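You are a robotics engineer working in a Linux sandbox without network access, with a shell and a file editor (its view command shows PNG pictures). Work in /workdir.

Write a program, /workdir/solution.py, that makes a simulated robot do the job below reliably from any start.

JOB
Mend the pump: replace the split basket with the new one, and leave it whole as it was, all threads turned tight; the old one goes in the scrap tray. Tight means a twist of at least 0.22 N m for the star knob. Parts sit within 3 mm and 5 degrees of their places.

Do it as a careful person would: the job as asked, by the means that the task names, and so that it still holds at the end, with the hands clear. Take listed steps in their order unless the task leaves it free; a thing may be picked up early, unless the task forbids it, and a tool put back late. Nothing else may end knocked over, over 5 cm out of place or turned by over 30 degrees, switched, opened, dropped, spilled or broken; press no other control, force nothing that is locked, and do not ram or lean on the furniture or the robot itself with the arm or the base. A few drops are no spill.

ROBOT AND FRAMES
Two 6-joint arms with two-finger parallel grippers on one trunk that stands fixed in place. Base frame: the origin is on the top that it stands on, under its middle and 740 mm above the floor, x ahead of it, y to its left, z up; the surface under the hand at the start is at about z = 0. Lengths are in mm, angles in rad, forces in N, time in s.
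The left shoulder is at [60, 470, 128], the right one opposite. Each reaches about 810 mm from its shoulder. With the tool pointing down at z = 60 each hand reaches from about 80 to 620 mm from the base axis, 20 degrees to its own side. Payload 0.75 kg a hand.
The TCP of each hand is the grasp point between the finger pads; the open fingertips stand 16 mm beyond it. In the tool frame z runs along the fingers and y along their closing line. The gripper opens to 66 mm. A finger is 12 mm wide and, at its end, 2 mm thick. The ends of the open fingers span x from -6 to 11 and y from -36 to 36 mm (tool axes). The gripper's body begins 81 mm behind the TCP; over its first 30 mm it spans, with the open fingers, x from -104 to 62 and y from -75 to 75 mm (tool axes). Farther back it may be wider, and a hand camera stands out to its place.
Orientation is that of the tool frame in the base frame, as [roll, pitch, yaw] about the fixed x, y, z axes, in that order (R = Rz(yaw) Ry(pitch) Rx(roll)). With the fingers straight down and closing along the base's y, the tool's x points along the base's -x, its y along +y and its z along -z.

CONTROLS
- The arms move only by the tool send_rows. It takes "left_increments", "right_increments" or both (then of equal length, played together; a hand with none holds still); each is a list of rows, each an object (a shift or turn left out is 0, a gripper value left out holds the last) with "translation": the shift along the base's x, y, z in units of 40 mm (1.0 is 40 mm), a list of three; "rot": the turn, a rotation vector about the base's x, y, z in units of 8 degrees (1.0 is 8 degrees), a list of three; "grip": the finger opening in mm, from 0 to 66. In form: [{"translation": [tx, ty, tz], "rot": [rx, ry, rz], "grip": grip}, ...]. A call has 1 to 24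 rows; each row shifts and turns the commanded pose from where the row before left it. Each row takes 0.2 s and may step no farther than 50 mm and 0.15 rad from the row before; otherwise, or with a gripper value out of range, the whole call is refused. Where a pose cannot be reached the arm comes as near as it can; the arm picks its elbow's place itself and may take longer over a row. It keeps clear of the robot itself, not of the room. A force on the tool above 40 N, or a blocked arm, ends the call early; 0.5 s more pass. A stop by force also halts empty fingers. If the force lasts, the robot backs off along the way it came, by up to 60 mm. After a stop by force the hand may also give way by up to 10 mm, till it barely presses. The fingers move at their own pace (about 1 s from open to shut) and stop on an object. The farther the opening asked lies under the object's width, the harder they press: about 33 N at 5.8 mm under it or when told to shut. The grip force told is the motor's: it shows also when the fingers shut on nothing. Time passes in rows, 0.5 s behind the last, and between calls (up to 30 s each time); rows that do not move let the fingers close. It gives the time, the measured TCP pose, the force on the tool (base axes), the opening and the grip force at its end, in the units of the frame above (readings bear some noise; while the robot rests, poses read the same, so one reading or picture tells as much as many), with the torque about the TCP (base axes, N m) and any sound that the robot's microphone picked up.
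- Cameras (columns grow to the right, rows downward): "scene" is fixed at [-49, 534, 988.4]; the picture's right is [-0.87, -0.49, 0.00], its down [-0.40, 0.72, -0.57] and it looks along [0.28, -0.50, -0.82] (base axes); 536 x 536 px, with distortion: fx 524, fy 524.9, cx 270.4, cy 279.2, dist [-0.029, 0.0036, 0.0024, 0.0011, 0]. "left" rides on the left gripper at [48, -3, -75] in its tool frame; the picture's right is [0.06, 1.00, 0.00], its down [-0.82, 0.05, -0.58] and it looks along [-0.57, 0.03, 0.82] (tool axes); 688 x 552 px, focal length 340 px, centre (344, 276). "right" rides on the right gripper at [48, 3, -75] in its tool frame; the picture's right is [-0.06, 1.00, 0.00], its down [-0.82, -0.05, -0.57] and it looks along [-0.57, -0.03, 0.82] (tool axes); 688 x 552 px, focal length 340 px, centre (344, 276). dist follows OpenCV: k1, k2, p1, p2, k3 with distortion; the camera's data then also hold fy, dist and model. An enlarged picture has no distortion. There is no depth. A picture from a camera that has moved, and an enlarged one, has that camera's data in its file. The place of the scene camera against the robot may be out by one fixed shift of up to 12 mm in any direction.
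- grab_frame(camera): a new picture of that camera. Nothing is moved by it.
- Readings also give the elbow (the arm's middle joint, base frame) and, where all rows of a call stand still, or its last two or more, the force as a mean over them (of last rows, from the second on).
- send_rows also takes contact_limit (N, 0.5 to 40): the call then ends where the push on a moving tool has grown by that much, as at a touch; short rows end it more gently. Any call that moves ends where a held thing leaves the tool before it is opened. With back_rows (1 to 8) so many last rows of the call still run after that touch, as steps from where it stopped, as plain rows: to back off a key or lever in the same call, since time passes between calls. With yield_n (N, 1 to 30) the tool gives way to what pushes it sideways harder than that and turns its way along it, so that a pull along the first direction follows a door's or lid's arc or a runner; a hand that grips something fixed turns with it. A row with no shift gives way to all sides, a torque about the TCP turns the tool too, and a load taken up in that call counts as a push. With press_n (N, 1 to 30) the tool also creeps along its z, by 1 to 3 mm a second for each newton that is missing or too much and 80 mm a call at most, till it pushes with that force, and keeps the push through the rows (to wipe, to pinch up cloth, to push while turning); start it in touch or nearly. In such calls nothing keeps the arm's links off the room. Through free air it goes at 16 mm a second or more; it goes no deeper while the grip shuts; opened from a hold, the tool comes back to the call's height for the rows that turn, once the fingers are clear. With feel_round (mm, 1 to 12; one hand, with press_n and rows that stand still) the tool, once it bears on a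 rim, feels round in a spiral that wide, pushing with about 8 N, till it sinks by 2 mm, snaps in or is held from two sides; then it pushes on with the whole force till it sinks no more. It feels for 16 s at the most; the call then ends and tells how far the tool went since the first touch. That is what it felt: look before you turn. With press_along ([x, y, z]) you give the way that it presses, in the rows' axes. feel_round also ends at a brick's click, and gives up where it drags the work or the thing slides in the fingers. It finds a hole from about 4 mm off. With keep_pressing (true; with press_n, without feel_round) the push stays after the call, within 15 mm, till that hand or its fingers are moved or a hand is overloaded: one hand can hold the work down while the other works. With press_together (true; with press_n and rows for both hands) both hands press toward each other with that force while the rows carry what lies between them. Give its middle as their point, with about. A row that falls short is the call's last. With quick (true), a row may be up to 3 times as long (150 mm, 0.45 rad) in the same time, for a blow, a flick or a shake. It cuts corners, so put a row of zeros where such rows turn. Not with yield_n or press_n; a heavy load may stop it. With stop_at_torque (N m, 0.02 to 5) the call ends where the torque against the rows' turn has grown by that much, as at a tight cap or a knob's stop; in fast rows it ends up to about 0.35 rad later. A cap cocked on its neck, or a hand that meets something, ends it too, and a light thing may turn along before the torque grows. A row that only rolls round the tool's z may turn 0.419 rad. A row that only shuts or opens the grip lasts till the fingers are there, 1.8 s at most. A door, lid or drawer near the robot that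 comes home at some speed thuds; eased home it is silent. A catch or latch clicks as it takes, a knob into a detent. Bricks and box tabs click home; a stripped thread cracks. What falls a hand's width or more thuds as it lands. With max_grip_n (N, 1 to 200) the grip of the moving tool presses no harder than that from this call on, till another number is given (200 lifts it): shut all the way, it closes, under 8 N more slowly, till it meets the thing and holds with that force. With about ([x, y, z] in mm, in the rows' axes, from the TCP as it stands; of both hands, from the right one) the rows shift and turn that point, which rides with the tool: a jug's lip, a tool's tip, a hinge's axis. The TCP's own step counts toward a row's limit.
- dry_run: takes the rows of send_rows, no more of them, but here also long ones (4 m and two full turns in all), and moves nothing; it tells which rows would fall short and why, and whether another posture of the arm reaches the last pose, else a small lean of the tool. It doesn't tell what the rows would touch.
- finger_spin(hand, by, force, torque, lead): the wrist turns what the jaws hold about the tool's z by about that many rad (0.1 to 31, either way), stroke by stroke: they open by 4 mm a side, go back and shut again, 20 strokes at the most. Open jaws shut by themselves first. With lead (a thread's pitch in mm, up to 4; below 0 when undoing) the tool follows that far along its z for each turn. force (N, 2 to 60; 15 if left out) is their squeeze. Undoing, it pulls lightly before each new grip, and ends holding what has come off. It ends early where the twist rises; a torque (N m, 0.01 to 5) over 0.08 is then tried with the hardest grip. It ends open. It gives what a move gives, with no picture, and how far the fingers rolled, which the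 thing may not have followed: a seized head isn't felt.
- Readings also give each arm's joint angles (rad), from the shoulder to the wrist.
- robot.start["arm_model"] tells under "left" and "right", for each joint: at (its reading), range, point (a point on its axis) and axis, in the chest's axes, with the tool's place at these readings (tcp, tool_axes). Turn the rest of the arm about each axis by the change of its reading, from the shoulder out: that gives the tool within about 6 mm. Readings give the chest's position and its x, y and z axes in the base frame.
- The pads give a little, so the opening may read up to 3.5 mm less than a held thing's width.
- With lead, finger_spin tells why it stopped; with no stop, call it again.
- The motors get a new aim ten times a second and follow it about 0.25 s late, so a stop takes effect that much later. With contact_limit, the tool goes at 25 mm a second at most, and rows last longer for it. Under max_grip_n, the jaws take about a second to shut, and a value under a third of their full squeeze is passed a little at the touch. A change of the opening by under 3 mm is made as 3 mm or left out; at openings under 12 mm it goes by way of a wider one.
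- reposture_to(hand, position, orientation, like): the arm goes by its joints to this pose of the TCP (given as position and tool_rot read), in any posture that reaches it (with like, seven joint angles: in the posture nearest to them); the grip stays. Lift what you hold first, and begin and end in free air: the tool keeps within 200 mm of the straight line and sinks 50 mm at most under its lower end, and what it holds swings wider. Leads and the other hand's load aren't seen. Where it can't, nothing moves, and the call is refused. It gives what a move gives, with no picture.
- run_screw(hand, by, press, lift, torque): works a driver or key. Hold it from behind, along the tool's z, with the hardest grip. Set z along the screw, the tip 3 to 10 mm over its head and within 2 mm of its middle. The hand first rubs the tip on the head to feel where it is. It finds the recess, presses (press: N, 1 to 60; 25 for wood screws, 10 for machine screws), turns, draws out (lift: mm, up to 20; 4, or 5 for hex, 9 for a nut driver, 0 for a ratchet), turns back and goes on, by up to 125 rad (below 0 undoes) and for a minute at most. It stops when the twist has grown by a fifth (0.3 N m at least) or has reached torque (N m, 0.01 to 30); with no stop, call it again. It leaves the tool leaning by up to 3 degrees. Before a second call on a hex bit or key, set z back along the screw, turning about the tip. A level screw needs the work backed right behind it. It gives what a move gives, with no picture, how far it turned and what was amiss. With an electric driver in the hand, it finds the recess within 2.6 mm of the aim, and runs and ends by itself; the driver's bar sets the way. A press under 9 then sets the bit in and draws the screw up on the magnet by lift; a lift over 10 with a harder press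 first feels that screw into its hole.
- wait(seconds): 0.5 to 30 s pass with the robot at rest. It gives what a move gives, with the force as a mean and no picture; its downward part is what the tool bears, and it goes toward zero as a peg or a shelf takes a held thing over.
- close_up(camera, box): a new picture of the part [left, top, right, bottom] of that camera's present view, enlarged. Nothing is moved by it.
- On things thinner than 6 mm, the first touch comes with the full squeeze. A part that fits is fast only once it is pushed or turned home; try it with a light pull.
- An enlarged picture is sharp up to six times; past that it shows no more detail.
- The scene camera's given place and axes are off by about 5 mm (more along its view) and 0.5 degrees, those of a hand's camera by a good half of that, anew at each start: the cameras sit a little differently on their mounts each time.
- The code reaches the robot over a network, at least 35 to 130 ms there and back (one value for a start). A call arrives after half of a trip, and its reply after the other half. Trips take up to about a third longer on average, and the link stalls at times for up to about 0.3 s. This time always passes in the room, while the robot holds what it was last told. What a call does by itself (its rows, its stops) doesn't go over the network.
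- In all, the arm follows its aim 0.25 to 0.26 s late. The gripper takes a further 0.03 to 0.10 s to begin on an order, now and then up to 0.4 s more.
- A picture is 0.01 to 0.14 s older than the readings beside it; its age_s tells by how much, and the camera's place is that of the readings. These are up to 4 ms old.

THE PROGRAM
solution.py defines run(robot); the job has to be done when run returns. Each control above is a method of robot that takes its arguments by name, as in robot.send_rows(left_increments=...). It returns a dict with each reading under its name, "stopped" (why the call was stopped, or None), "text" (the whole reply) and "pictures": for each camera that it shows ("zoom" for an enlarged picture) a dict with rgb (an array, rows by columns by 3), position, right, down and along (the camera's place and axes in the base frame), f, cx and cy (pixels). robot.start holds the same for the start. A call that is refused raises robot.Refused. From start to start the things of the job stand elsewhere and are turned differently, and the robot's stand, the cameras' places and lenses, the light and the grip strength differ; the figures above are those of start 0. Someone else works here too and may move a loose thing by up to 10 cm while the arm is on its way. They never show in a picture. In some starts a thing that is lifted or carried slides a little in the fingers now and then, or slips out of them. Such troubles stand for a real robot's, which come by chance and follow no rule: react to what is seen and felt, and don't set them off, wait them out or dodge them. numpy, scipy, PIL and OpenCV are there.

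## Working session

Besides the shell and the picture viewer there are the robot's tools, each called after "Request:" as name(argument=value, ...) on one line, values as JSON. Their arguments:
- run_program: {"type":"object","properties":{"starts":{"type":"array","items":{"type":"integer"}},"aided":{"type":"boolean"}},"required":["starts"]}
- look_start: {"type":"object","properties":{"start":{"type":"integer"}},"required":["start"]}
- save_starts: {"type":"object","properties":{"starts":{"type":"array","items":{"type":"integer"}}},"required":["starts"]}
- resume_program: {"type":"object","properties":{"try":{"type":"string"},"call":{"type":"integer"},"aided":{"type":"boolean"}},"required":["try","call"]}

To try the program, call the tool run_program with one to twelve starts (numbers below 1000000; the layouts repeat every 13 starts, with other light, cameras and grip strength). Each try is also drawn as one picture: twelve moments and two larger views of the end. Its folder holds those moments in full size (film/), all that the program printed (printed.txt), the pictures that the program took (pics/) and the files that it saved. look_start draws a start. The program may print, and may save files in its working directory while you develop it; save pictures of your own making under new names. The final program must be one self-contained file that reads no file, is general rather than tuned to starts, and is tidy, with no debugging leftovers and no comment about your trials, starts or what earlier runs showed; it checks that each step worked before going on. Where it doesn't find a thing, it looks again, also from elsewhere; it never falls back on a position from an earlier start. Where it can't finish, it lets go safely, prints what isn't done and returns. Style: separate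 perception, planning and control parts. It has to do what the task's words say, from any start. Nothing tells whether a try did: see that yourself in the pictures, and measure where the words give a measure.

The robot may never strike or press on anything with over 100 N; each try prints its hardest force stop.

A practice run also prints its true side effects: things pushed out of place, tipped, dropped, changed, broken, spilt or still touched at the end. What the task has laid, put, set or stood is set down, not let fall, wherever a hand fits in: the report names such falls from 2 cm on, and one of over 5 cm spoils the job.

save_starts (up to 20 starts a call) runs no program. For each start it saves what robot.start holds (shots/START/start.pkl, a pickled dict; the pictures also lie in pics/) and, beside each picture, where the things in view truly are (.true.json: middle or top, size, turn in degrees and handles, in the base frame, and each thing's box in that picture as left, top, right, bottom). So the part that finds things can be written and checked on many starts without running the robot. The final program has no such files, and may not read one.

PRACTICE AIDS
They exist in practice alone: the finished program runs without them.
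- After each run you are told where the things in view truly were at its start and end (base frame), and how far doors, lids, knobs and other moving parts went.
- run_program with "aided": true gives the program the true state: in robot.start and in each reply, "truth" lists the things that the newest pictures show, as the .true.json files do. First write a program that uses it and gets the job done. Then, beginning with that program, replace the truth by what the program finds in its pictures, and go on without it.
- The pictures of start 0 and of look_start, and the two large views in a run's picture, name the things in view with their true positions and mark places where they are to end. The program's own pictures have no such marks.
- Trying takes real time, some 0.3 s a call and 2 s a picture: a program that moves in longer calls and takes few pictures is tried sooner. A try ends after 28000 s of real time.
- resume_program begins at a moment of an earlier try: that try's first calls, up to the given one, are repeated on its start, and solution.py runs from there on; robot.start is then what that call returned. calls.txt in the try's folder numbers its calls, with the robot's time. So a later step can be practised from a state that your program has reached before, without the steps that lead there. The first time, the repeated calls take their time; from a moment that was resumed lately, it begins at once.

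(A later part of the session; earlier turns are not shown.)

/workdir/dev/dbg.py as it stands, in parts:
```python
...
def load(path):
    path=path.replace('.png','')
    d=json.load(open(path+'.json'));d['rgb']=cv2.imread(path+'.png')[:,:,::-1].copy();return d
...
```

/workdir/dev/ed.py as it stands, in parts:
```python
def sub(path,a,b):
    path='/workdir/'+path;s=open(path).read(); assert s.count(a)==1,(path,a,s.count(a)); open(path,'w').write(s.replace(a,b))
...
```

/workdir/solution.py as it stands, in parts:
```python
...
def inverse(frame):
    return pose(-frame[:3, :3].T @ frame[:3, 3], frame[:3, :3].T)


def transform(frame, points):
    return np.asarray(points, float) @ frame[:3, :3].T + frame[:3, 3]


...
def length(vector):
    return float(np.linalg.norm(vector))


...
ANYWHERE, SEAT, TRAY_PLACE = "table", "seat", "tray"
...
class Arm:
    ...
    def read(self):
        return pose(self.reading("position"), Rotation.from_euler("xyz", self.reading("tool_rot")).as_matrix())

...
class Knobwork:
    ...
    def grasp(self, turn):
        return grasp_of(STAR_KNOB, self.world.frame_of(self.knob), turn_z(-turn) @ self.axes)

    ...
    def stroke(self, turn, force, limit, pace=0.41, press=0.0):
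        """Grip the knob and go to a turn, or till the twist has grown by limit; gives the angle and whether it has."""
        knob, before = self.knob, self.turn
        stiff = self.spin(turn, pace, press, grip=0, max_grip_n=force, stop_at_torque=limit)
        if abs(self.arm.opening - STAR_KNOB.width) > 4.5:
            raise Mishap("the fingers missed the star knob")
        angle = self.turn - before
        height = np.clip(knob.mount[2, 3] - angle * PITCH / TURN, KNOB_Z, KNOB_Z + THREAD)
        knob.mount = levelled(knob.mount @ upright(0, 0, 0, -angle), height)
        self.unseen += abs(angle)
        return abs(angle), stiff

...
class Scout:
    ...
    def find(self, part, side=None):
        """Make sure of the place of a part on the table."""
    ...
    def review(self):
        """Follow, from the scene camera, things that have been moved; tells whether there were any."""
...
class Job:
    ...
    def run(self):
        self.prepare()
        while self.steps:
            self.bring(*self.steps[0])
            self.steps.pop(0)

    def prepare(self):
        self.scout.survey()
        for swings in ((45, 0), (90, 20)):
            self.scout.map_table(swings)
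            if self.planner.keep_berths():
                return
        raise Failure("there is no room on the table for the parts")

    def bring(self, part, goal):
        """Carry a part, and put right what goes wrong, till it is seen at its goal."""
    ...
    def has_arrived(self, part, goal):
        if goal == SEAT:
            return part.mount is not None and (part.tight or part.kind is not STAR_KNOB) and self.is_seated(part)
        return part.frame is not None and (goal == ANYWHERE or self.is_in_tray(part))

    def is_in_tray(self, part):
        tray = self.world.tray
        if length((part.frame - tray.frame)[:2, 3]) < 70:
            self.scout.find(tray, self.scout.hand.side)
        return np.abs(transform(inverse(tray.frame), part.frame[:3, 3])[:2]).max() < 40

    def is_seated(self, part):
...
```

```bash
cd /workdir; cat src/k_arm.py; cat dev/x.py dev/go.py dev/inject.py mk.sh ev.sh
```

```text
# =============================================================================
# Control: one arm
# =============================================================================


class Mishap(Exception):
    """Something went wrong that another try may put right."""


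class Failure(Exception):
    """The job can't go on."""


class Friction:
    """Learns where each joint comes to rest against its aim.

    A Kalman filter for each joint: an offset, a sag under the arm's weight, and the
    slack by which the joint trails its aim in the direction in which it last moved.
    """

    SIZE = np.array([1.2, 3.0, 2.0, 1.3, 1.5, 1.3]) / 1000   # scatter of a joint's stopping place, rad

    def __init__(self):
        self.state = np.array([[0, 0, 3], [4, 12, 19], [2, 3, 6], [0, 0, 3], [0, 0, 4], [0, 0, 3.5]]) / 1000
        self.doubt = np.array([np.diag((size * np.array([1.5, 1.5, 1.5])) ** 2) for size in self.SIZE])

    @staticmethod
    def terms(burden, way):
        return np.c_[np.ones(6), burden / 500, -way]

    def lag(self, burden, way):
        return (self.state * self.terms(burden, way)).sum(1)

    def learn(self, burden, way, miss, travel):
        """Take in by how much a move missed; after a long one the joints' swing has a part in that."""
        self.doubt[:, 0, 0] += self.SIZE ** 2 * (0.06 + 0.3 * min(travel, 1.0))
        self.doubt[:, 2, 2] += self.SIZE ** 2 * 0.02
        for joint in np.flatnonzero(way):
            terms = self.terms(burden, way)[joint]
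            shared = self.doubt[joint] @ terms
            gain = shared / (terms @ shared + (self.SIZE[joint] * min(1 + 12 * travel, 6)) ** 2)
            self.state[joint] += gain * np.clip(miss[joint], -0.015, 0.015)
            self.doubt[joint] -= np.outer(gain, shared)


class Arm:
    """Moves one arm in true poses, making up for its joints' friction and its pose error."""

    def __init__(self, robot, side):
        self.robot, self.side = robot, side
        self.chain = Chain(robot.start, side)
        self.error = HandError(self.chain)
        self.friction = Friction()
        self.reply = robot.start
        self.mount = inverse(self.read) @ View(robot.start["pictures"][side]).frame   # of the camera
        self.samples = [robot.start["pictures"][side]]
        self.aim = None     # the commanded pose, while it is known
        self.load = 0.0     # weight in the hand, N

    # --- readings ---

    def reading(self, name):
        return self.reply[f"{self.side}_{name}"]

    @property
    def read(self):
        return pose(self.reading("position"), Rotation.from_euler("xyz", self.reading("tool_rot")).as_matrix())

    @property
    def q(self):
        return self.chain.angles(self.read)

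    @property
    def opening(self):
        return self.reading("gripper_width")

    @property
    def twist(self):
        """The torque that the hand exerts about its fingers' direction."""
        return -float(self.read[:3, 2] @ self.reading("torque"))

    @property
    def tool(self):
        """The true pose of the tool, as well as it is known."""
        read = self.read
        return nudge(self.error.at(self.q, self.load), read[:3, 3]) @ read

    def to_read(self, tool):
        """What the motors read when the tool truly is at this pose."""
        read = tool
        for _ in range(3):
            error = self.error.at(self.chain.angles(read), self.load)
            read = pose(tool[:3, 3] - error[:3], rotation(-error[3:]) @ tool[:3, :3])
        return read

    # --- commands ---

    def send(self, steps, grip=None, **options):
        """Play pose steps as rows, after a row that sets the grip; tells whether a torque limit ended them."""
        rows = [{"translation": [float(v) for v in step[:3] / 40], "rot": [float(v) for v in step[3:] / (8 * DEG)]}
                for step in steps]
        if grip is not None:
            rows.insert(0, {"grip": float(grip)})
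        for step in steps:
            self.aim = nudge(step, self.aim[:3, 3]) @ self.aim
        for first in range(0, len(rows), 24):
            try:
                self.reply = self.robot.send_rows(**{f"{self.side}_increments": rows[first:first + 24]}, **options)
            except self.robot.Refused as refusal:
                self.aim = None
                raise Mishap(str(refusal)) from refusal
            stopped, short = self.reply["stopped"], any("out of reach" in key for key in self.reply)
            if stopped or short:
                self.aim = None
                if stopped and "stop_at_torque" in options and "torque" in stopped:
                    return True
                raise Mishap(stopped or f"the {self.side} arm fell short")
        return False

    def sync(self):
        """Give the arm an absolute aim where it is, if its commanded pose is not known."""
        if self.aim is None:
            self.aim = self.chain.tool(self.q - self.friction.lag(self.chain.burden(self.q), np.zeros(6)))
            angles = Rotation.from_matrix(self.aim[:3, :3]).as_euler("xyz")
            with suppress(self.robot.Refused):
                self.reply = self.robot.reposture_to(hand=self.side, position=self.aim[:3, 3].tolist(),
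                                                     orientation=angles.tolist(), like=list(self.reading("joint angles")))

    def drive(self, postures, free=True, **options):
        """Go through joint angles, one set a row, each joint's aim leading it by its slack; like send.

        The lead is taken out at the end, or the joints would creep on. Their friction is
        learnt from where they end, unless the way may not be free and they got stuck.
        """
        self.sync()
        begin = due = self.q
        aims, way = [], np.zeros(6)
        for wanted in postures:
            moves = np.abs(wanted - due) > 0.0006
            way, due = np.where(moves, np.sign(wanted - due), way), np.where(moves, wanted, due)
            aims.append(due - self.friction.lag(self.chain.burden(due), way))
        burden, before, steps = self.chain.burden(due), self.aim, []
        for aim in aims + aims[-1:] * 2 + [due - self.friction.lag(burden, np.zeros(6))]:
            after = self.chain.tool(self.chain.allowed(aim))
            step = difference(after, before)
            parts = math.ceil(max(length(step[:3]) / 48, length(step[3:]) / 0.145, 1e-9))
            steps += [step / parts] * parts
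            before = after
        if self.send(steps, **options):
            return True
        miss = self.q - due
        if free and np.abs(miss).max() > 0.04:
            self.aim = None
        elif free or length(miss[1:3]) < 0.5 * length((due - begin)[1:3]):
            self.friction.learn(burden, way, miss, length((due - begin)[1:3]))
        return False

    @staticmethod
    def shares(change, pace):
        """How far along a move each row ends, with a soft start and stop."""
        count = max(1, math.ceil(1.3 * max(length(change[:3]) / pace, length(change[3:]) / min(0.14, pace / 150))))
        shares = np.arange(1, count + 1) / count
        return shares - 0.05 * np.sin(TURN * shares)

    def glide(self, goal, pace=12.0, free=True):
        """Move the tool straight to a true pose, at most pace mm a row."""
        begin = self.read
        change = difference(self.to_read(goal), begin)
        self.drive([self.chain.angles(nudge(change * share, begin[:3, 3]) @ begin) for share in self.shares(change, pace)], free)

    def sweep(self, goals, pace=38.0):
        """Go by the joints through true poses."""
        postures = [self.q]
        for goal in goals:
            begin, end = postures[-1], self.chain.angles(self.to_read(goal))
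            change = self.chain.jacobian((begin + end) / 2) @ (end - begin)
            postures += [begin + (end - begin) * share for share in self.shares(change, pace)]
        self.drive(postures[1:])

    def trim(self, goal, point=(0, 0, 0), free=True):
        """Make a small move to a true pose, with most care for a point of the tool.

        A big joint that has little to do stays put and the wrist makes up for it.
        """
        q = self.q
        wanted = self.chain.angles(self.to_read(goal)) - q
        held = np.abs(wanted) < [0.003, 0.004, 0.003, 0, 0, 0]
        jacobian = self.chain.jacobian(q)
        jacobian[:3] += np.cross(jacobian[3:].T, goal[:3, :3] @ point).T
        jacobian *= np.array([1, 1, 0.3, 50, 50, 90])[:, None]
        change = np.zeros(6)
        change[~held] = np.linalg.lstsq(jacobian[:, ~held], jacobian @ wanted, rcond=0.02)[0]
        self.drive([q + change / 2, q + change], free)

    def is_at(self, goal, within, point=(0, 0, 0)):
        """Whether a point of the tool is within so many mm of its place sideways, and the rest near enough."""
        tool = self.tool
        miss, turn = transform(goal, point) - transform(tool, point), difference(goal, tool)[3:]
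        return (length(miss[:2]) < within and abs(miss[2]) < within + 1.2
                and abs(turn[2]) < within / 90 and length(turn[:2]) < (0.6 + within / 2) * DEG)

    def settle(self, goal, within=1.0, point=(0, 0, 0), tries=6):
        """Creep up to a true pose."""
        for _ in range(tries):
            if self.is_at(goal, within, point):
                return
            if length(goal[:3, 3] - self.tool[:3, 3]) > 8:
                self.glide(goal)
            else:
                self.trim(goal, point)

    def relax(self):
        """Stop pressing."""
        self.drive([self.q], free=False)

    def roll(self, angle, pace=0.41, **options):
        """Turn the wrist alone about the tool's z; tells whether a torque limit ended that."""
        self.sync()
        count = max(1, math.ceil(abs(angle) / pace))
        return self.send([np.r_[0, 0, 0, self.aim[:3, 2] * angle / count]] * count, **options)

    def orbit(self, pivot, angle, pace, press, **options):
        """Turn the tool, aiming press mm too low, clockwise about the vertical through pivot; like roll."""
        begin, change = shifted(self.tool, -UP * press), np.r_[0, 0, 0, -UP * angle]
        tools = [nudge(change * share, pivot) @ begin for share in self.shares(change, 150 * pace)]
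        return self.drive([self.chain.angles(self.to_read(tool)) for tool in tools], False, **options)

    def grip(self, opening, force=200):
        self.send([], grip=opening, max_grip_n=force)
        return self.opening

    # --- camera ---

    def picture(self):
        return self.robot.grab_frame(camera=self.side)["pictures"][self.side]

    def view(self):
        """A new picture from the hand's camera, with the fingers masked out."""
        tool = self.tool
        view = View(self.picture(), tool @ self.mount)
        mask_fingers(view, tool, self.opening)
        return view

    def calibrate(self):
        """Find how the camera sits on the hand, with one more picture of the open fingers; tells whether that worked."""
        self.samples.append(self.picture())
        mount = camera_mount(self.samples, self.mount)
        if mount is not None:
            self.mount = mount
        return mount is not None

    def match(self, view, shape, frame, drift, others=()):
        """Fit an upright shape in the hand's picture.

        drift (mm, degrees) is how far the thing may lie from frame on its level. Gives the
        fit and the covariances of the hand's error and of the drift, about the TCP.
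        """
        pivot = self.tool[:3, 3]
        own = self.error.doubt(self.q, self.load) + spread(0.3, 0.3, 0.3, 0.1, 0.1, 0.1)
        lever = np.eye(6)
        lever[:3, 3:] = np.cross(np.eye(3), pivot - frame[:3, 3]).T
        loose = lever @ spread(drift[0], drift[0], 0, 0, 0, drift[1]) @ lever.T
        depth = max(80.0, view.project(transform(frame, shape.edges[:, :3].mean(0)))[1])
        radius = 1000 * math.sqrt(np.trace(own[3:, 3:])) + 1000 * math.sqrt(np.trace((own + loose)[:3, :3]) / 3) / depth
        return search_shape(view, shape, frame, 2 * own + loose, pivot, others, int(np.clip(radius, 9, 120))), own, loose

    def locate(self, view, shape, frame, drift, others=()):
        """The frame of an upright shape in the hand's picture, or None where it isn't within the drift.

        What is seen is shared between the thing's place and the hand's error, and the
        view's own pose is corrected.
        """
        tool = self.tool
        fit, own, loose = self.match(view, shape, frame, drift, others)
        if not fit.is_good(0.55):
            return None
        noise = np.linalg.inv(fit.information / 3 + np.linalg.inv(100 * (own + loose))) + spread(0.15, 0.15, 0.15, 0.05, 0.05, 0.05)
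        seen = difference(fit.frame @ inverse(frame) @ tool, tool)
        share = np.linalg.solve(own + loose + noise, seen)
        if seen @ share > 40:
            return None
        self.error.learn(self.q, self.load, difference(frame @ inverse(fit.frame) @ tool, self.read), noise + loose)
        view.frame = self.tool @ self.mount
        return levelled(nudge(loose @ share, tool[:3, 3]) @ frame, frame[2, 3])

# ---------------- dev harness ----------------
import pickle,time,os,traceback,functools,glob
np.set_printoptions(precision=1,suppress=True,linewidth=220)
G=globals()
class Rec:
    """logs calls; keeps notes in a file instead of stdout"""
    def __init__(s,robot):
        s.r=robot;s.start=robot.start;s.Refused=robot.Refused;s.log=[];s.truth=robot.start.get('truth');s.n=0;s.pics=0;s.t=robot.start.get('t',0);s.known={}
    def __getattr__(s,name):
        f=getattr(s.r,name)
        def g(**k):
            s.n+=1
            try: r=f(**k)
            except s.Refused as e:
                note('REFUSED',name,e);raise
            s.t=r.get('t',s.t)
            if r.get('pictures'): s.pics+=1
            if 'truth' in r:s.truth=r['truth']
            if 'truth' in r: watch(s,r)
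            s.log.append((s.n,name,k,{a:(b if a!='pictures' else {c:{x:y for x,y in p.items() if x!='rgb'} for c,p in b.items()}) for a,b in r.items()}))
            extra=[l for l in r['text'].split('\n') if l and not l.startswith(('left_','right_','t:','chest','taken','left joints allow','right joints allow'))]
            if extra and name!='grab_frame' and name!='close_up': note('   REPLY',name,extra)
            return r
        return g
    def save(s): pickle.dump(s.log,open('log.pkl','wb'))
def watch(s,r):
    T=r['truth'];T=T['things'] if isinstance(T,dict) else T;job=JOB[0]
    held=[h.part.name for h in job.hands.values() if h.part is not None] if job else []
    for t in T:
        if 'centre' not in t or t['name'] in held:continue
        old=s.known.setdefault(t['name'],[]);c=np.array(t['centre'])
        near=min(old,key=lambda o:length(o-c),default=None)
        if near is None or length(near-c)>6:
            if near is not None: note('WATCH',t['name'],near,'->',c,t['yaw'],t.get('tilt'))
            old.append(c)
NOTE=open('notes.txt','w');REC=[None];JOB=[None];DEPTH=[0]
def note(*a): print(f'{REC[0].n if REC[0] else 0:4d}',' '*DEPTH[0],*a,file=NOTE,flush=True)
def tthings(name):
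    T=REC[0].truth or []
    if isinstance(T,dict): T=T['things']
    return [t for t in T if t['name']==name]
def tinfo(name): return [(t.get('centre',t.get('top')),t['yaw'],t.get('tilt')) for t in tthings(name)]
def d6(d): return np.r_[d[:3],np.degrees(d[3:])]
def brief(f): return None if f is None else np.r_[f[:3,3],math.degrees(yaw_of(f)),math.degrees(lean_of(f))]
def show(a,tag,goal=None):
    note(tag,'p',a.tool[:3,3],'' if goal is None else d6(difference(a.tool,goal)),'F',a.reading('force'),'tw %.2f'%a.twist,'w',a.opening,a.reading('finger_force'))
class Pk(pickle.Pickler):
    def persistent_id(s,o):
        if o is REC[0]: return '@robot'
        if isinstance(o,(type,Kind,Shape)):
            for k,v in G.items():
                if v is o and (not isinstance(o,type) or o.__module__==Job.__module__): return k
class Up(pickle.Unpickler):
    def persistent_load(s,k): return REC[0] if k=='@robot' else G[k]
def dump(obj,path):
    with open(path,'wb') as f: Pk(f).dump(obj)
def checkpoint(tag):
    os.makedirs('ck',exist_ok=True);dump((REC[0].n,JOB[0]),f'ck/{REC[0].n:04d}_{tag}.pkl')
def trace(cls,name,after=None,before=None):
    f=getattr(cls,name)
    @functools.wraps(f)
    def g(s,*a,**k):
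        if before: before(s,*a,**k)
        DEPTH[0]+=1
        try: r=f(s,*a,**k)
        except (Mishap,Failure) as e:
            if not getattr(e,'told',0): e.told=1;note('!!',type(e).__name__,name,e)
            raise
        finally: DEPTH[0]-=1
        if after: after(s,r,*a,**k)
        return r
    setattr(cls,name,g)
FITS=[]
def keepfit(tag,view,shape,frame,fit,others):
    FITS.append((REC[0].n,REC[0].pics,tag,view.frame.copy(),np.packbits(view.blocked),shape,frame,fit.frame,fit.support,fit.count,list(others)))
_fit_part=fit_part
def fit_part(view,kind,frame,doubt,pivot,others=(),radius=15):
    f=_fit_part(view,kind,frame,doubt,pivot,others,radius);keepfit('part',view,kind.shape,frame,f,others)
    note('fit part %.2f/%d'%(f.support,f.count),d6(difference(f.frame,frame)),'pic',REC[0].pics);return f
def _m(s,r,view,shape,frame,drift,others=()):
    keepfit('match',view,shape,frame,r[0],others);note('match',s.side,drift,'%.2f/%d'%(r[0].support,r[0].count),d6(difference(r[0].frame,frame)),'pic',REC[0].pics)
trace(Arm,'match',_m)
trace(Arm,'locate',lambda s,r,*a,**k:note('-> ',brief(r),'err',d6(s.error.at(s.q,s.load))))
trace(Arm,'calibrate',lambda s,r,*a:note('calibrate',s.side,r,s.mount[:3,3]))
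trace(Arm,'settle',lambda s,r,goal,*a,**k:show(s,'settled',goal))
trace(Arm,'sweep',lambda s,r,goals,*a,**k:show(s,f'swept {s.side} {len(goals)}',goals[-1]))
trace(Arm,'send')
DRIVES=[]
_drive=Arm.drive
def drive(s,postures,free=True,**o):
    s.sync();q0=s.q;a0=s.chain.angles(s.aim);st=s.friction.state.copy();aims=[];send=s.send
    def spy(steps,*a,**k):
        p=s.aim
        for x in steps: p=nudge(x,p[:3,3])@p;aims.append(s.chain.angles(p))
        return send(steps,*a,**k)
    s.send=spy
    try: return _drive(s,postures,free,**o)
    finally:
        del s.send;DRIVES.append(dict(n=REC[0].n,side=s.side,q0=q0,a0=a0,due=postures[-1],aims=np.array(aims),q=s.q,free=free,load=s.load,state=st,burden=s.chain.burden(s.q)))
Arm.drive=drive
def _believed(s,r,part,*a,**k):
    f=s.world.frame_of(part)
    note(part.name,'believed',None if f is None else brief(f@pose(UP*part.kind.shape.edges[:,2].max()/2)),'true',tinfo(part.name))
trace(Hand,'see_closely',_believed)
trace(Knobwork,'look',lambda s,r:(_believed(s,r,s.knob),note('pump true',tinfo('pool pump'))))
trace(Hand,'see_hold',lambda s,r,view:note('held',s.part.name,brief(s.arm.tool@s.hold@pose(UP*s.part.kind.shape.edges[:,2].max()/2)),'true',tinfo(s.part.name),'hold',s.hold[:3,3]))
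trace(Knobwork,'stroke',lambda s,r,turn,*a:(show(s.arm,'stroke %.2f -> %.2f %s z%.1f'%(turn,r[0],r[1],s.knob.mount[2,3]),s.grasp(s.turn))))
trace(Hand,'clasp',lambda s,r,*a:show(s.arm,'clasp'))
trace(Hand,'lift',lambda s,r,*a:show(s.arm,'lifted'))
trace(Hand,'lower',lambda s,r,frame,beyond:show(s.arm,'lowered %.1f'%r,s.over(frame,0)))
trace(Knobwork,'comes_off',lambda s,r,*a:show(s.arm,'comes_off %s'%r))
for _n in('screw','tighten','unscrew'): trace(Knobwork,_n,before=(lambda n:lambda s,*a,**k:note('#',n,'swing %.2f'%s.swing))(_n))
for _n in('take','set_down','fit_on','reach','travel'): trace(Hand,_n,before=(lambda n:lambda s,*a,**k:n=='travel' or note('#',n,s.side))(_n))
trace(Scout,'find',_believed,lambda s,part,*a:note('# find',part.name))
trace(Scout,'find_pump',lambda s,r,*a:note('pump',brief(s.world.pump),'true',tinfo('strainer lid'),tinfo('pool pump')),lambda s,*a:note('# find pump'))
trace(Job,'plan',lambda s,r,part,goal:note('plan',r.side,'tilt %.0f cost %.0f'%(math.degrees(math.acos(min(1,-r.hold[2,2]))),r.cost),brief(r.relay)))
trace(Job,'is_seated',lambda s,r,part:(note('seated',r,brief(part.mount)),_believed(s,r,part)))
trace(Job,'is_in_tray',lambda s,r,part:note('in tray',r))
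trace(Job,'empty_hand',before=lambda s,part:(note('# EMPTY HAND'),checkpoint('mishap')))
trace(Scout,'track',_believed,lambda s,part:note('# TRACK',part.name))
trace(Scout,'sees_on_pump',lambda s,r,part,m:note('on pump',r))
_followed=followed
def followed(view,shape,period,frame,taken,others):
    r=_followed(view,shape,period,frame,taken,others)
    if r is not frame: note('FOLLOWED',len(shape.edges),brief(frame),'->',brief(r),'pic',REC[0].pics)
    return r
_roll=Arm.roll
def roll(s,angle,*a,**k):
    r=_roll(s,angle,*a,**k)
    if abs(angle-.03)<1e-9: note('tw %.2f'%s.twist)
    return r
Arm.roll=roll
_run=run
def _b(s,part,goal):
    checkpoint(part.name.replace(' ','_')+'_'+goal);note('=====',part.name,goal,'t',REC[0].t,'real %.0f'%(time.time()-T0))
trace(Job,'bring',before=_b)
trace(Job,'carry')
T0=time.time()
def fresh(R):
    JOB[0]=Job(R);return JOB[0]
def resume(R,path):
    with open(glob.glob(path)[0],'rb') as f: R.n,JOB[0]=Up(f).load()
    JOB[0].prepare=lambda:None;del JOB[0].prepare;Job.prepare=lambda s:None
    return JOB[0]
def whole(job):
    try: job.run()
    except (Failure,Mishap) as e: note('FAILED',repr(e));print('FAILED',e);checkpoint('failed')
    job.leave()
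def run(robot):
    R=REC[0]=Rec(robot)
    try: main(R)
    except Exception as e:
        note(traceback.format_exc()[-1500:] if not isinstance(e,(Mishap,Failure)) else repr(e));print('EXC',repr(e))
    finally:
        print('real %.0f'%(time.time()-T0),'steps left',len(JOB[0].steps) if JOB[0] else None)
        note('END t',R.t,'real %.0f'%(time.time()-T0));R.save();dump(FITS,'fits.pkl');dump(DRIVES,'drives.pkl');checkpoint('end')
def main(R): whole(fresh(R))
# dev only: lets a carried part go at a random moment
DROP=dict(when=lambda part:True,armed=False,rng=np.random.default_rng())
_hover=Hand.hover
def hover(s,places,on_pump):
    DROP['armed']=DROP['when'](s.part);DROP['name']=s.part.name
    try: return _hover(s,places,on_pump)
    finally: DROP['armed']=False
Hand.hover=hover
_send=Arm.send
def send(s,steps,grip=None,**o):
    if not DROP['armed'] or len(steps)<4: return _send(s,steps,grip,**o)
    DROP['armed']=False
    k=int(DROP['rng'].integers(0,len(steps)-2))
    rows=[{"translation":[float(v) for v in x[:3]/40],"rot":[float(v) for v in x[3:]/(8*DEG)]} for x in steps[:k+4]]
    rows[k]['grip']=min(66.,s.opening+20)
    at=s.aim[:3,3]+sum(x[:3] for x in steps[:k+1]);note('DROP',DROP['name'],'row',k,'of',len(steps),'at',at,'v',steps[k][:3]*5)
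    for f in range(0,len(rows),24): s.reply=s.robot.send_rows(**{f"{s.side}_increments":rows[f:f+24]})
    s.aim=None;s.grip(0)
    raise Mishap('the held thing left the tool')
Arm.send=send
#!/bin/sh
cd /workdir; cat src/*.py dev/x.py "$@" > solution.py
#!/bin/sh
grep -E "=====|!!|WATCH|FOLLOWED|REPLY|FAILED|TRACK|plan |seated|Traceback|Error" /workdir/runs/$1/notes.txt | grep -v "torque grew" | uniq | cut -c1-${2:-200}
```

```bash
cd /workdir; cat > /tmp/sd.py <<'E'
import re,glob,numpy as np
for f in sorted(glob.glob('runs/02[56]_start*/notes.txt')):
    v=[];w=[]
    for l in open(f):
        m=re.search(r'stroke \S+ -> \S+ \S+ z\S+ p \[[^\]]*\] \[([^\]]*)\].* w (\S+)',l)
        if m:
            d=np.array(m.group(1).split(),float);v.append(np.hypot(d[0],d[1]));w.append(float(m.group(2)))
    v=np.array(v);w=np.array(w)
    if len(v): print(f[5:16],len(v),'med %.1f p90 %.1f max %.1f  >4: %d  >5: %d'%(np.median(v),np.percentile(v,90),v.max(),(v>4).sum(),(v>5).sum()),'w min %.1f med %.1f'%(w.min(),np.median(w)))
E
python3 /tmp/sd.py; ls runs/025_start26; grep -h "left the tool" runs/02[0-5]*/notes.txt | grep -v "!!" | cut -c1-200 | sort | uniq -c | sort -rn | head -40
```

```text
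025_start26 75 med 0.6 p90 1.6 max 5.0  >4: 1  >5: 1 w min 36.6 med 38.0
025_start27 36 med 0.4 p90 0.7 max 1.0  >4: 0  >5: 0 w min 37.5 med 38.4
025_start28 88 med 0.7 p90 1.5 max 2.3  >4: 0  >5: 0 w min 37.4 med 38.1
025_start29 8 med 0.5 p90 0.5 max 0.5  >4: 0  >5: 0 w min 37.8 med 38.2
025_start30 59 med 0.6 p90 1.4 max 2.1  >4: 0  >5: 0 w min 37.7 med 38.6
025_start31 56 med 0.8 p90 1.6 max 6.5  >4: 2  >5: 1 w min 37.0 med 38.8
025_start32 71 med 0.8 p90 1.6 max 2.3  >4: 0  >5: 0 w min 37.8 med 38.4
025_start33 66 med 0.6 p90 1.2 max 1.8  >4: 0  >5: 0 w min 37.4 med 38.7
025_start34 34 med 0.5 p90 1.1 max 2.2  >4: 0  >5: 0 w min 37.7 med 38.1
025_start35 34 med 0.4 p90 0.8 max 1.2  >4: 0  >5: 0 w min 37.7 med 38.3
025_start36 41 med 0.5 p90 1.5 max 1.7  >4: 0  >5: 0 w min 37.4 med 38.5
025_start38 34 med 0.3 p90 0.9 max 1.2  >4: 0  >5: 0 w min 37.4 med 38.5
026_start26 33 med 0.7 p90 1.1 max 1.7  >4: 0  >5: 0 w min 38.0 med 38.0
026_start27 17 med 0.4 p90 1.1 max 1.4  >4: 0  >5: 0 w min 38.0 med 38.6
026_start28 46 med 0.4 p90 0.9 max 1.2  >4: 0  >5: 0 w min 38.1 med 38.1
026_start29 16 med 0.6 p90 1.2 max 1.3  >4: 0  >5: 0 w min 38.0 med 38.5
026_start30 29 med 0.9 p90 1.7 max 2.1  >4: 0  >5: 0 w min 38.0 med 38.9
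026_start31 30 med 0.5 p90 1.4 max 2.3  >4: 0  >5: 0 w min 36.7 med 39.0
026_start32 34 med 0.9 p90 1.7 max 2.4  >4: 0  >5: 0 w min 37.8 med 38.2
026_start33 31 med 0.8 p90 1.6 max 2.3  >4: 0  >5: 0 w min 37.8 med 39.0
026_start34 31 med 0.8 p90 1.7 max 13.4  >4: 3  >5: 3 w min 35.1 med 38.1
026_start35 17 med 0.4 p90 0.7 max 0.8  >4: 0  >5: 0 w min 38.0 med 38.6
026_start36 17 med 0.5 p90 0.9 max 1.3  >4: 0  >5: 0 w min 38.0 med 38.7
026_start38 16 med 0.5 p90 0.8 max 0.9  >4: 0  >5: 0 w min 38.1 med 38.5
calls.txt
ck
drives.pkl
film
film.png
fits.pkl
log.pkl
notes.txt
pics
printed.txt
solution.py
      1  617          REPLY send_rows ['stopped in row 9 (right hand): the held thing left the tool; the commanded pose is now the measured one']
      1  614          REPLY send_rows ['stopped in row 8 (left hand): the held thing left the tool; the commanded pose is now the measured one']
      1  610          REPLY send_rows ['stopped in row 11 (right hand): the held thing left the tool; the commanded pose is now the measured one']
      1  606         REPLY send_rows ['stopped in row 11 (left hand): the held thing left the tool; the commanded pose is now the measured one']
      1  589         REPLY send_rows ['stopped in row 11 (left hand): the held thing left the tool; the commanded pose is now the measured one']
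      1  577          REPLY send_rows ['stopped in row 9 (right hand): the held thing left the tool; the commanded pose is now the measured one']
      1  573         REPLY send_rows ['stopped in row 10 (left hand): the held thing left the tool; the commanded pose is now the measured one']
      1  566         REPLY send_rows ['stopped in row 11 (left hand): the held thing left the tool; the commanded pose is now the measured one']
      1  546          REPLY send_rows ['stopped in row 10 (right hand): the held thing left the tool; the commanded pose is now the measured one']
      1  544          REPLY send_rows ['stopped in row 9 (left hand): the held thing left the tool; the commanded pose is now the measured one']
      1  540          REPLY send_rows ['stopped in row 10 (left hand): the held thing left the tool; the commanded pose is now the measured one']
      1  538          REPLY send_rows ['stopped in row 10 (right hand): the held thing left the tool; the commanded pose is now the measured one']
      1  514          REPLY send_rows ['stopped in row 9 (right hand): the held thing left the tool; the commanded pose is now the measured one']
      1  505          REPLY send_rows ['stopped in row 9 (left hand): the held thing left the tool; the commanded pose is now the measured one']
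      1  502          REPLY send_rows ['stopped in row 10 (right hand): the held thing left the tool; the commanded pose is now the measured one']
      1  480          REPLY send_rows ['stopped in row 9 (left hand): the held thing left the tool; the commanded pose is now the measured one']
      1  462          REPLY send_rows ['stopped in row 9 (right hand): the held thing left the tool; the commanded pose is now the measured one']
      1  461          REPLY send_rows ['stopped in row 11 (right hand): the held thing left the tool; the commanded pose is now the measured one']
      1  453          REPLY send_rows ['stopped in row 9 (right hand): the held thing left the tool; the commanded pose is now the measured one']
      1  452          REPLY send_rows ['stopped in row 9 (left hand): the held thing left the tool; the commanded pose is now the measured one']
      1  427          REPLY send_rows ['stopped in row 9 (right hand): the held thing left the tool; the commanded pose is now the measured one']
      1  419          REPLY send_rows ['stopped in row 9 (left hand): the held thing left the tool; the commanded pose is now the measured one']
      1  413          REPLY send_rows ['stopped in row 10 (right hand): the held thing left the tool; the commanded pose is now the measured one']
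      1  401          REPLY send_rows ['stopped in row 6 (right hand): the held thing left the tool; the commanded pose is now the measured one']
      1  394          REPLY send_rows ['stopped in row 9 (left hand): the held thing left the tool; the commanded pose is now the measured one']
      1  384          REPLY send_rows ['stopped in row 9 (right hand): the held thing left the tool; the commanded pose is now the measured one']
      1  367          REPLY send_rows ['stopped in row 9 (left hand): the held thing left the tool; the commanded pose is now the measured one']
      1  179           REPLY send_rows ['stopped in row 10 (right hand): the held thing left the tool; the commanded pose is now the measured one']
      1  144           REPLY send_rows ['stopped in row 10 (left hand): the held thing left the tool; the commanded pose is now the measured one']
```

```bash
cd /workdir; cat > /tmp/sl.py <<'E'
import pickle,sys,numpy as np
np.set_printoptions(precision=1,suppress=True,linewidth=200)
for run,lo,hi in (('021_start15',390,403),):
    L=pickle.load(open(f'runs/{run}/log.pkl','rb'))
    for n,name,k,r in L:
        if lo<=n<=hi:
            side=[s for s in ('left','right') if s+'_increments' in k]
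            s=side[0] if side else 'right'
            print(n,name,len(k.get(s+'_increments',[])),r.get('t'),r.get(s+'_position'),r.get(s+'_gripper_width'),r.get('stopped'),[x for x in r if 'sound' in x or 'heard' in x])
E
python3 /tmp/sl.py; grep -n -B12 -A6 "slipped\|left the tool" runs/026_start26/notes.txt | grep -v "match\|-> " | cut -c1-190 | sed -n 1,200p | grep -n -i -B10 -A4 "Mishap" | head -90; cat runs/021_start15/printed.txt | tail -20
```

```text
390 grab_frame 0 None None None None []
391 send_rows 13 733.2 [234.0, -369.6, 321.8] 25.1 None []
392 grab_frame 0 None None None None []
393 send_rows 1 734.4 [234.0, -369.5, 321.8] 25.1 None []
394 send_rows 14 737.9 [263.8, -372.8, 159.2] 25.1 None []
395 grab_frame 0 None None None None []
396 send_rows 10 740.7 [264.4, -362.6, 122.2] 25.1 None []
397 send_rows 5 742.3 [264.7, -361.5, 122.6] 25.1 None []
398 send_rows 1 743.5 [264.8, -361.4, 122.8] 8.0 None []
399 send_rows 11 746.4 [265.2, -362.2, 184.7] 8.0 None []
400 grab_frame 0 None None None None []
401 send_rows 19 749.5 [323.8, -286.6, 277.4] 0.0 stopped in row 6 (right hand): the held thing left the tool; the commanded pose is now the measured one []
402 send_rows 1 750.3 [323.8, -286.6, 277.4] 0.0 None []
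403 reposture_to 0 751.1 [323.8, -286.6, 277.5] 0.0 None []
1-106- 115     settled p [346.8 -21.  252. ] [-0.7  0.3 -3.6 -0.3  0.5  0.1] F [3.6, 5.6, 4.0] tw -0.00 w 55.1 0.1
2-108- 120     settled p [347.2 -21.9 255.9] [-0.3 -0.6 -0.  -0.3 -0.1 -0.3] F [0.8, 1.7, -0.2] tw 0.03 w 55.1 0.1
3-110- 124     settled p [348.  -20.5 258.2] [ 0.5  1.   2.   0.1 -0.  -0. ] F [1.7, 4.4, 1.4] tw -0.01 w 55.1 0.1
4-112- 126      clasp p [348.9 -21.6 257.8]  F [2.4, 2.6, -0.8] tw -0.04 w 38.6 4.6
5-114- 128     comes_off True p [348.6 -22.5 283.8]  F [0.2, 0.4, -0.5] tw 0.01 w 38.0 30.1
6-115- 129     fit part 0.87/60 [ 0.4  0.7  0.1  1.8 -1.3  2.6] pic 25
7-116- 129    held star knob [349.  -21.7 270.  -50.8   1.9] true [([173.0, 10.0, 237.0], -102.0, 0), ([337.0, -26.0, 271.0], -53.0, 2)] hold [ 8.  -0.  26.1]
8-117- 129    DROP star knob row 13 of 16 at [ 410.2 -224.9   66.8] v [0. 0. 0.]
9:118: 131    !! Mishap sweep the held thing left the tool
10-120- 138   swept right 1 p [ 298.2 -470.   351.1] [-1.7  0.1  6.1 -0.  -0.3 -0. ] F [-0.8, -0.1, -0.9] tw -0.02 w 55.4 0.1
11-121- 139  SEEN scene pic 26 {'name': 'star knob', 'centre': [408.0, -218.0, 15.0], 'size': [40.0, 40.0, 29.0], 'yaw': -67.0, 'tilt': 0, 'foot_top_z': [0.0, 29.0]}
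12-122- 140  swept right 1 p [ 377.  -253.3  312.5] [ 1.8 -1.   1.1 -0.2  0.3  0. ] F [-0.9, 0.1, -2.0] tw -0.03 w 55.4 0.0
13-123- 141  SEEN right pic 27 {'name': 'star knob', 'centre': [408.0, -218.0, 15.0], 'size': [40.0, 40.0, 29.0], 'yaw': -67.0, 'tilt': 0, 'foot_top_z': [0.0, 29.0]}
--
15---
16-167- 178     pump true [([240.0, -79.0, 117.0], -102.0, 0)]
17-168- 180     settled p [182.3   9.8 255.5] [-0.4  0.7  0.4  0.  -0.3  0. ] F [-0.3, 3.6, -2.4] tw 0.02 w 55.1 0.2
18-170- 183     settled p [183.5   9.4 256.4] [ 0.8  0.3  0.3 -0.2 -0.  -0.1] F [0.9, -5.0, 2.6] tw 0.04 w 55.1 0.1
19-172- 185      clasp p [182.9   9.7 260.3]  F [0.5, -2.1, 3.1] tw 0.00 w 39.9 1.4
20-174- 187     comes_off True p [182.    9.2 286.3]  F [-1.1, 6.0, -4.4] tw -0.02 w 38.3 27.8
21-175- 188     fit part 0.97/70 [  0.3  -1.3 -11.3  -0.5   0.1  -8.4] pic 35
22-176- 188    held star knob [182.1   8.4 262.1 -50.2   0.5] true [([172.0, 9.0, 263.0], -53.0, 1), ([408.0, -218.0, 15.0], -67.0, 0)] hold [-1.8  0.5 37.6]
23-177- 188    DROP star knob row 9 of 30 at [324.8 182.3 342.3] v [ 82.6 127.  -40. ]
24-178- 189       REPLY send_rows ['heard: thud']
25:179: 190    !! Mishap sweep the held thing left the tool
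26-181- 196   swept left 1 p [300.7 469.1 344.9] [ 0.8 -0.8 -0.1 -0.   0.2 -0.1] F [0.1, 0.4, 1.2] tw 0.01 w 55.4 0.0
27-182- 197  SEEN scene pic 36 {'name': 'star knob', 'centre': [410.0, 208.0, 16.0], 'size': [40.0, 40.0, 29.0], 'yaw': -175.0, 'tilt': 56, 'foot_top_z': [-13.0, 46.0]}
28-183- 198  swept left 1 p [324.8 298.6 310.2] [-0.2 -1.5 -1.1  0.4  0.3  0. ] F [-0.3, 0.3, -1.3] tw -0.00 w 55.4 0.2
29-184- 199  SEEN left pic 37 {'name': 'star knob', 'centre': [410.0, 208.0, 16.0], 'size': [40.0, 40.0, 29.0], 'yaw': -175.0, 'tilt': 56, 'foot_top_z': [-13.0, 46.0]}
--
32-198- 206      swept left 1 p [252.6  -2.8 262.5] [-0.7  0.3  0.9 -0.   0.4 -0.1] F [-0.1, 3.7, -3.7] tw 0.06 w 42.2 0.1
33-201- 207      fit part 0.97/65 [ 0.2  0.  -0.4 -0.  -0.   0.1] pic 41
34-202- 207     clamp bar believed [266.3  -5.8 215.6  -9.6   0. ] true [([255.0, -7.0, 216.0], -12.0, 0)]
35-203- 207     settled p [253.3  -2.2 262.6] [ 0.3  1.4  1.5  0.2  0.5 -0.2] F [-0.1, 3.7, -3.7] tw 0.06 w 42.2 0.1
36-204- 210     settled p [264.1  -5.4 227.8] [-0.8  0.2 -0.5  0.2  0.1 -0.1] F [1.6, -3.7, 2.2] tw -0.04 w 42.2 0.1
37-205- 211    clasp p [263.4  -5.  228. ]  F [-1.6, 4.8, 0.8] tw -0.03 w 25.4 32.4
38-206- 215    lifted p [261.9  -3.4 270.7]  F [-1.6, 8.0, -6.7] tw 0.02 w 25.4 31.6
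39-207- 216     fit part 0.94/67 [ 0.1 -0.   0.3 -0.1 -0.3 -0.2] pic 42
40-208- 216    held clamp bar [264.1  -3.8 258.7  -9.4   0.4] true [([254.0, -5.0, 259.0], -12.0, 0)] hold [ 4.3 -0.  18.6]
41-209- 216    DROP clamp bar row 2 of 19 at [188.2  45.  301.8] v [-131.    93.8   14. ]
42:210: 218    !! Mishap sweep the held thing left the tool
43-212- 225   swept left 1 p [299.2 470.8 345.3] [-0.7  0.9  0.3  0.2 -0.1  0. ] F [-0.9, -0.4, -1.1] tw -0.04 w 42.6 0.0
44-213- 226  SEEN scene pic 43 {'name': 'clamp bar', 'centre': [149.0, 233.0, 13.0], 'size': [200.0, 26.0, 14.0], 'yaw': 114.0, 'tilt': 90, 'foot_top_z': [0.0, 26.0]}
45-214- 227  swept left 1 p [122.5 156.4 309.7] [ 1.7 -0.9 -1.6 -0.  -0.1  0.1] F [1.0, -0.5, -0.6] tw -0.04 w 42.6 0.0
46-215- 228  SEEN left pic 44 {'name': 'clamp bar', 'centre': [149.0, 233.0, 13.0], 'size': [200.0, 26.0, 14.0], 'yaw': 114.0, 'tilt': 90, 'foot_top_z': [0.0, 26.0]}
--
50-227- 234   plan right tilt 20 cost 18 None
51-228- 234   # take right
52-229- 234    # reach right
53-230- 236      swept right 1 p [261.4 -15.5 246.1] [ 0.7  0.1  3.3 -0.2  0.1 -0.1] F [0.4, -0.2, -1.3] tw 0.01 w 51.5 0.1
54-233- 237      fit part 0.87/118 [ 0.1 -0.  -0.1  0.  -0.1  0. ] pic 48
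55-234- 237     strainer lid believed [ 266.4   -3.9  183.4 -100.1    0.1] true [([255.0, -8.0, 184.0], -102.0, 0)]
56-235- 237     settled p [260.8 -16.1 246.1] [-0.6 -0.9  3.5 -0.1  0.1  0. ] F [0.4, -0.2, -1.3] tw 0.01 w 51.5 0.1
57-236- 239     settled p [266.4  -4.7 210.5] [ 0.1 -0.5  0.7 -0.1  0.1 -0.1] F [-0.4, -1.5, -1.7] tw 0.02 w 51.5 0.2
58-237- 240    clasp p [266.1  -4.8 210.6]  F [-0.1, -1.2, -0.1] tw -0.02 w 34.6 32.5
59-238: 244         REPLY send_rows ['stopped in row 7 (right hand): the held thing left the tool; the commanded pose is now the measured one']
60:239: 244      !! Mishap send stopped in row 7 (right hand): the held thing left the tool; the commanded pose is now the measured one
61-240- 251   swept right 1 p [ 300.4 -470.2  346.7] [ 0.5 -0.1  1.7  0.1 -0.8  0.2] F [0.0, 0.1, 0.7] tw -0.01 w 52.1 0.1
62-241- 252  SEEN scene pic 49 {'name': 'strainer lid', 'centre': [256.0, -8.0, 184.0], 'size': [132.0, 132.0, 51.0], 'yaw': -106.0, 'tilt': 0, 'foot_top_z': [158.0, 209.0]}
63-242- 253  swept right 1 p [233.2 -81.  305.2] [ 0.3 -0.8 -0.2  0.2  0.1 -0. ] F [0.5, 2.8, 2.9] tw -0.00 w 52.1 0.1
64-243- 254  SEEN right pic 50 {'name': 'strainer lid', 'centre': [256.0, -8.0, 184.0], 'size': [132.0, 132.0, 51.0], 'yaw': -106.0, 'tilt': 0, 'foot_top_z': [158.0, 209.0]}
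FAILED the new basket is nowhere to be seen
real 914 steps left 5
```

```bash
cd /workdir; cat dev/ed.py; cat > /tmp/e1.py <<'E'
exec(open('/workdir/dev/ed.py').read())
sub('m_hand', """        self.unseen += abs(angle)
        return abs(angle), stiff""", """        centred = length((self.arm.tool - self.grasp(self.turn))[:2, 3]) < 3
        self.unseen += abs(angle) if centred else math.inf
        return abs(angle), stiff""")
sub('z_main', """        self.prepare()
        while self.steps:
            self.bring(*self.steps[0])
            self.steps.pop(0)
""", """        self.prepare()
        self.work()
        self.scout.review()
        if not self.is_in_tray(self.world.old):
            self.steps.append((self.world.old, TRAY_PLACE))
            self.work()

    def work(self):
        while self.steps:
            self.bring(*self.steps[0])
            self.steps.pop(0)
""")
sub('z_main', """        return part.frame is not None and (goal == ANYWHERE or self.is_in_tray(part))

    def is_in_tray(self, part):
        tray = self.world.tray
        if length((part.frame - tray.frame)[:2, 3]) < 70:
            self.scout.find(tray, self.scout.hand.side)
        return np.abs(transform(inverse(tray.frame), part.frame[:3, 3])[:2]).max() < 40
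""", """        if part.frame is None:
            return False
        if goal == TRAY_PLACE and length((part.frame - self.world.tray.frame)[:2, 3]) < 70:
            self.scout.find(self.world.tray, self.scout.hand.side)
        return goal == ANYWHERE or self.is_in_tray(part)

    def is_in_tray(self, part):
        return np.abs(transform(inverse(self.world.tray.frame), part.frame[:3, 3])[:2]).max() < 40
""")
E
python3 /tmp/e1.py; ./mk.sh dev/go.py; python3 -m py_compile solution.py && echo ok
```

```text
def sub(path,a,b):
    path='/workdir/'+path;s=open(path).read(); assert s.count(a)==1,(path,a,s.count(a)); open(path,'w').write(s.replace(a,b))
def cut(path,a,b,new):
    path='/workdir/'+path;s=open(path).read(); assert s.count(a)==1,(path,a,s.count(a));i=s.index(a);j=s.index(b,i+1) if b else len(s);open(path,'w').write(s[:i]+new+s[j:])
ok
Traceback (most recent call last):
  File "/tmp/e1.py", line 2, in <module>
    sub('m_hand', """        self.unseen += abs(angle)
    ~~~^^^^^^^^^^^^^^^^^^^^^^^^^^^^^^^^^^^^^^^^^^^^^^^
            return abs(angle), stiff""", """        centred = length((self.arm.tool - self.grasp(self.turn))[:2, 3]) < 3
            ^^^^^^^^^^^^^^^^^^^^^^^^^^^^^^^^^^^^^^^^^^^^^^^^^^^^^^^^^^^^^^^^^^^^^^^^^^^^^^^^^^^^^^^^^^^^^^^^^^^^^^^^^^^^
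            self.unseen += abs(angle) if centred else math.inf
            ^^^^^^^^^^^^^^^^^^^^^^^^^^^^^^^^^^^^^^^^^^^^^^^^^^
            return abs(angle), stiff""")
            ^^^^^^^^^^^^^^^^^^^^^^^^^^^^
  File "<string>", line 2, in sub
FileNotFoundError: [Errno 2] No such file or directory: '/workdir/m_hand'
```

```bash
cd /workdir; sed -i "s#sub('m_hand'#sub('src/m_hand.py'#; s#sub('z_main'#sub('src/z_main.py'#" /tmp/e1.py; python3 /tmp/e1.py; sed -i "s/^trace(Job,'is_in_tray'.*/trace(Job,'is_in_tray',lambda s,r,part:note('in tray',r))/" dev/x.py; ./mk.sh dev/go.py; python3 -m py_compile solution.py && echo ok
```

```text
ok
```

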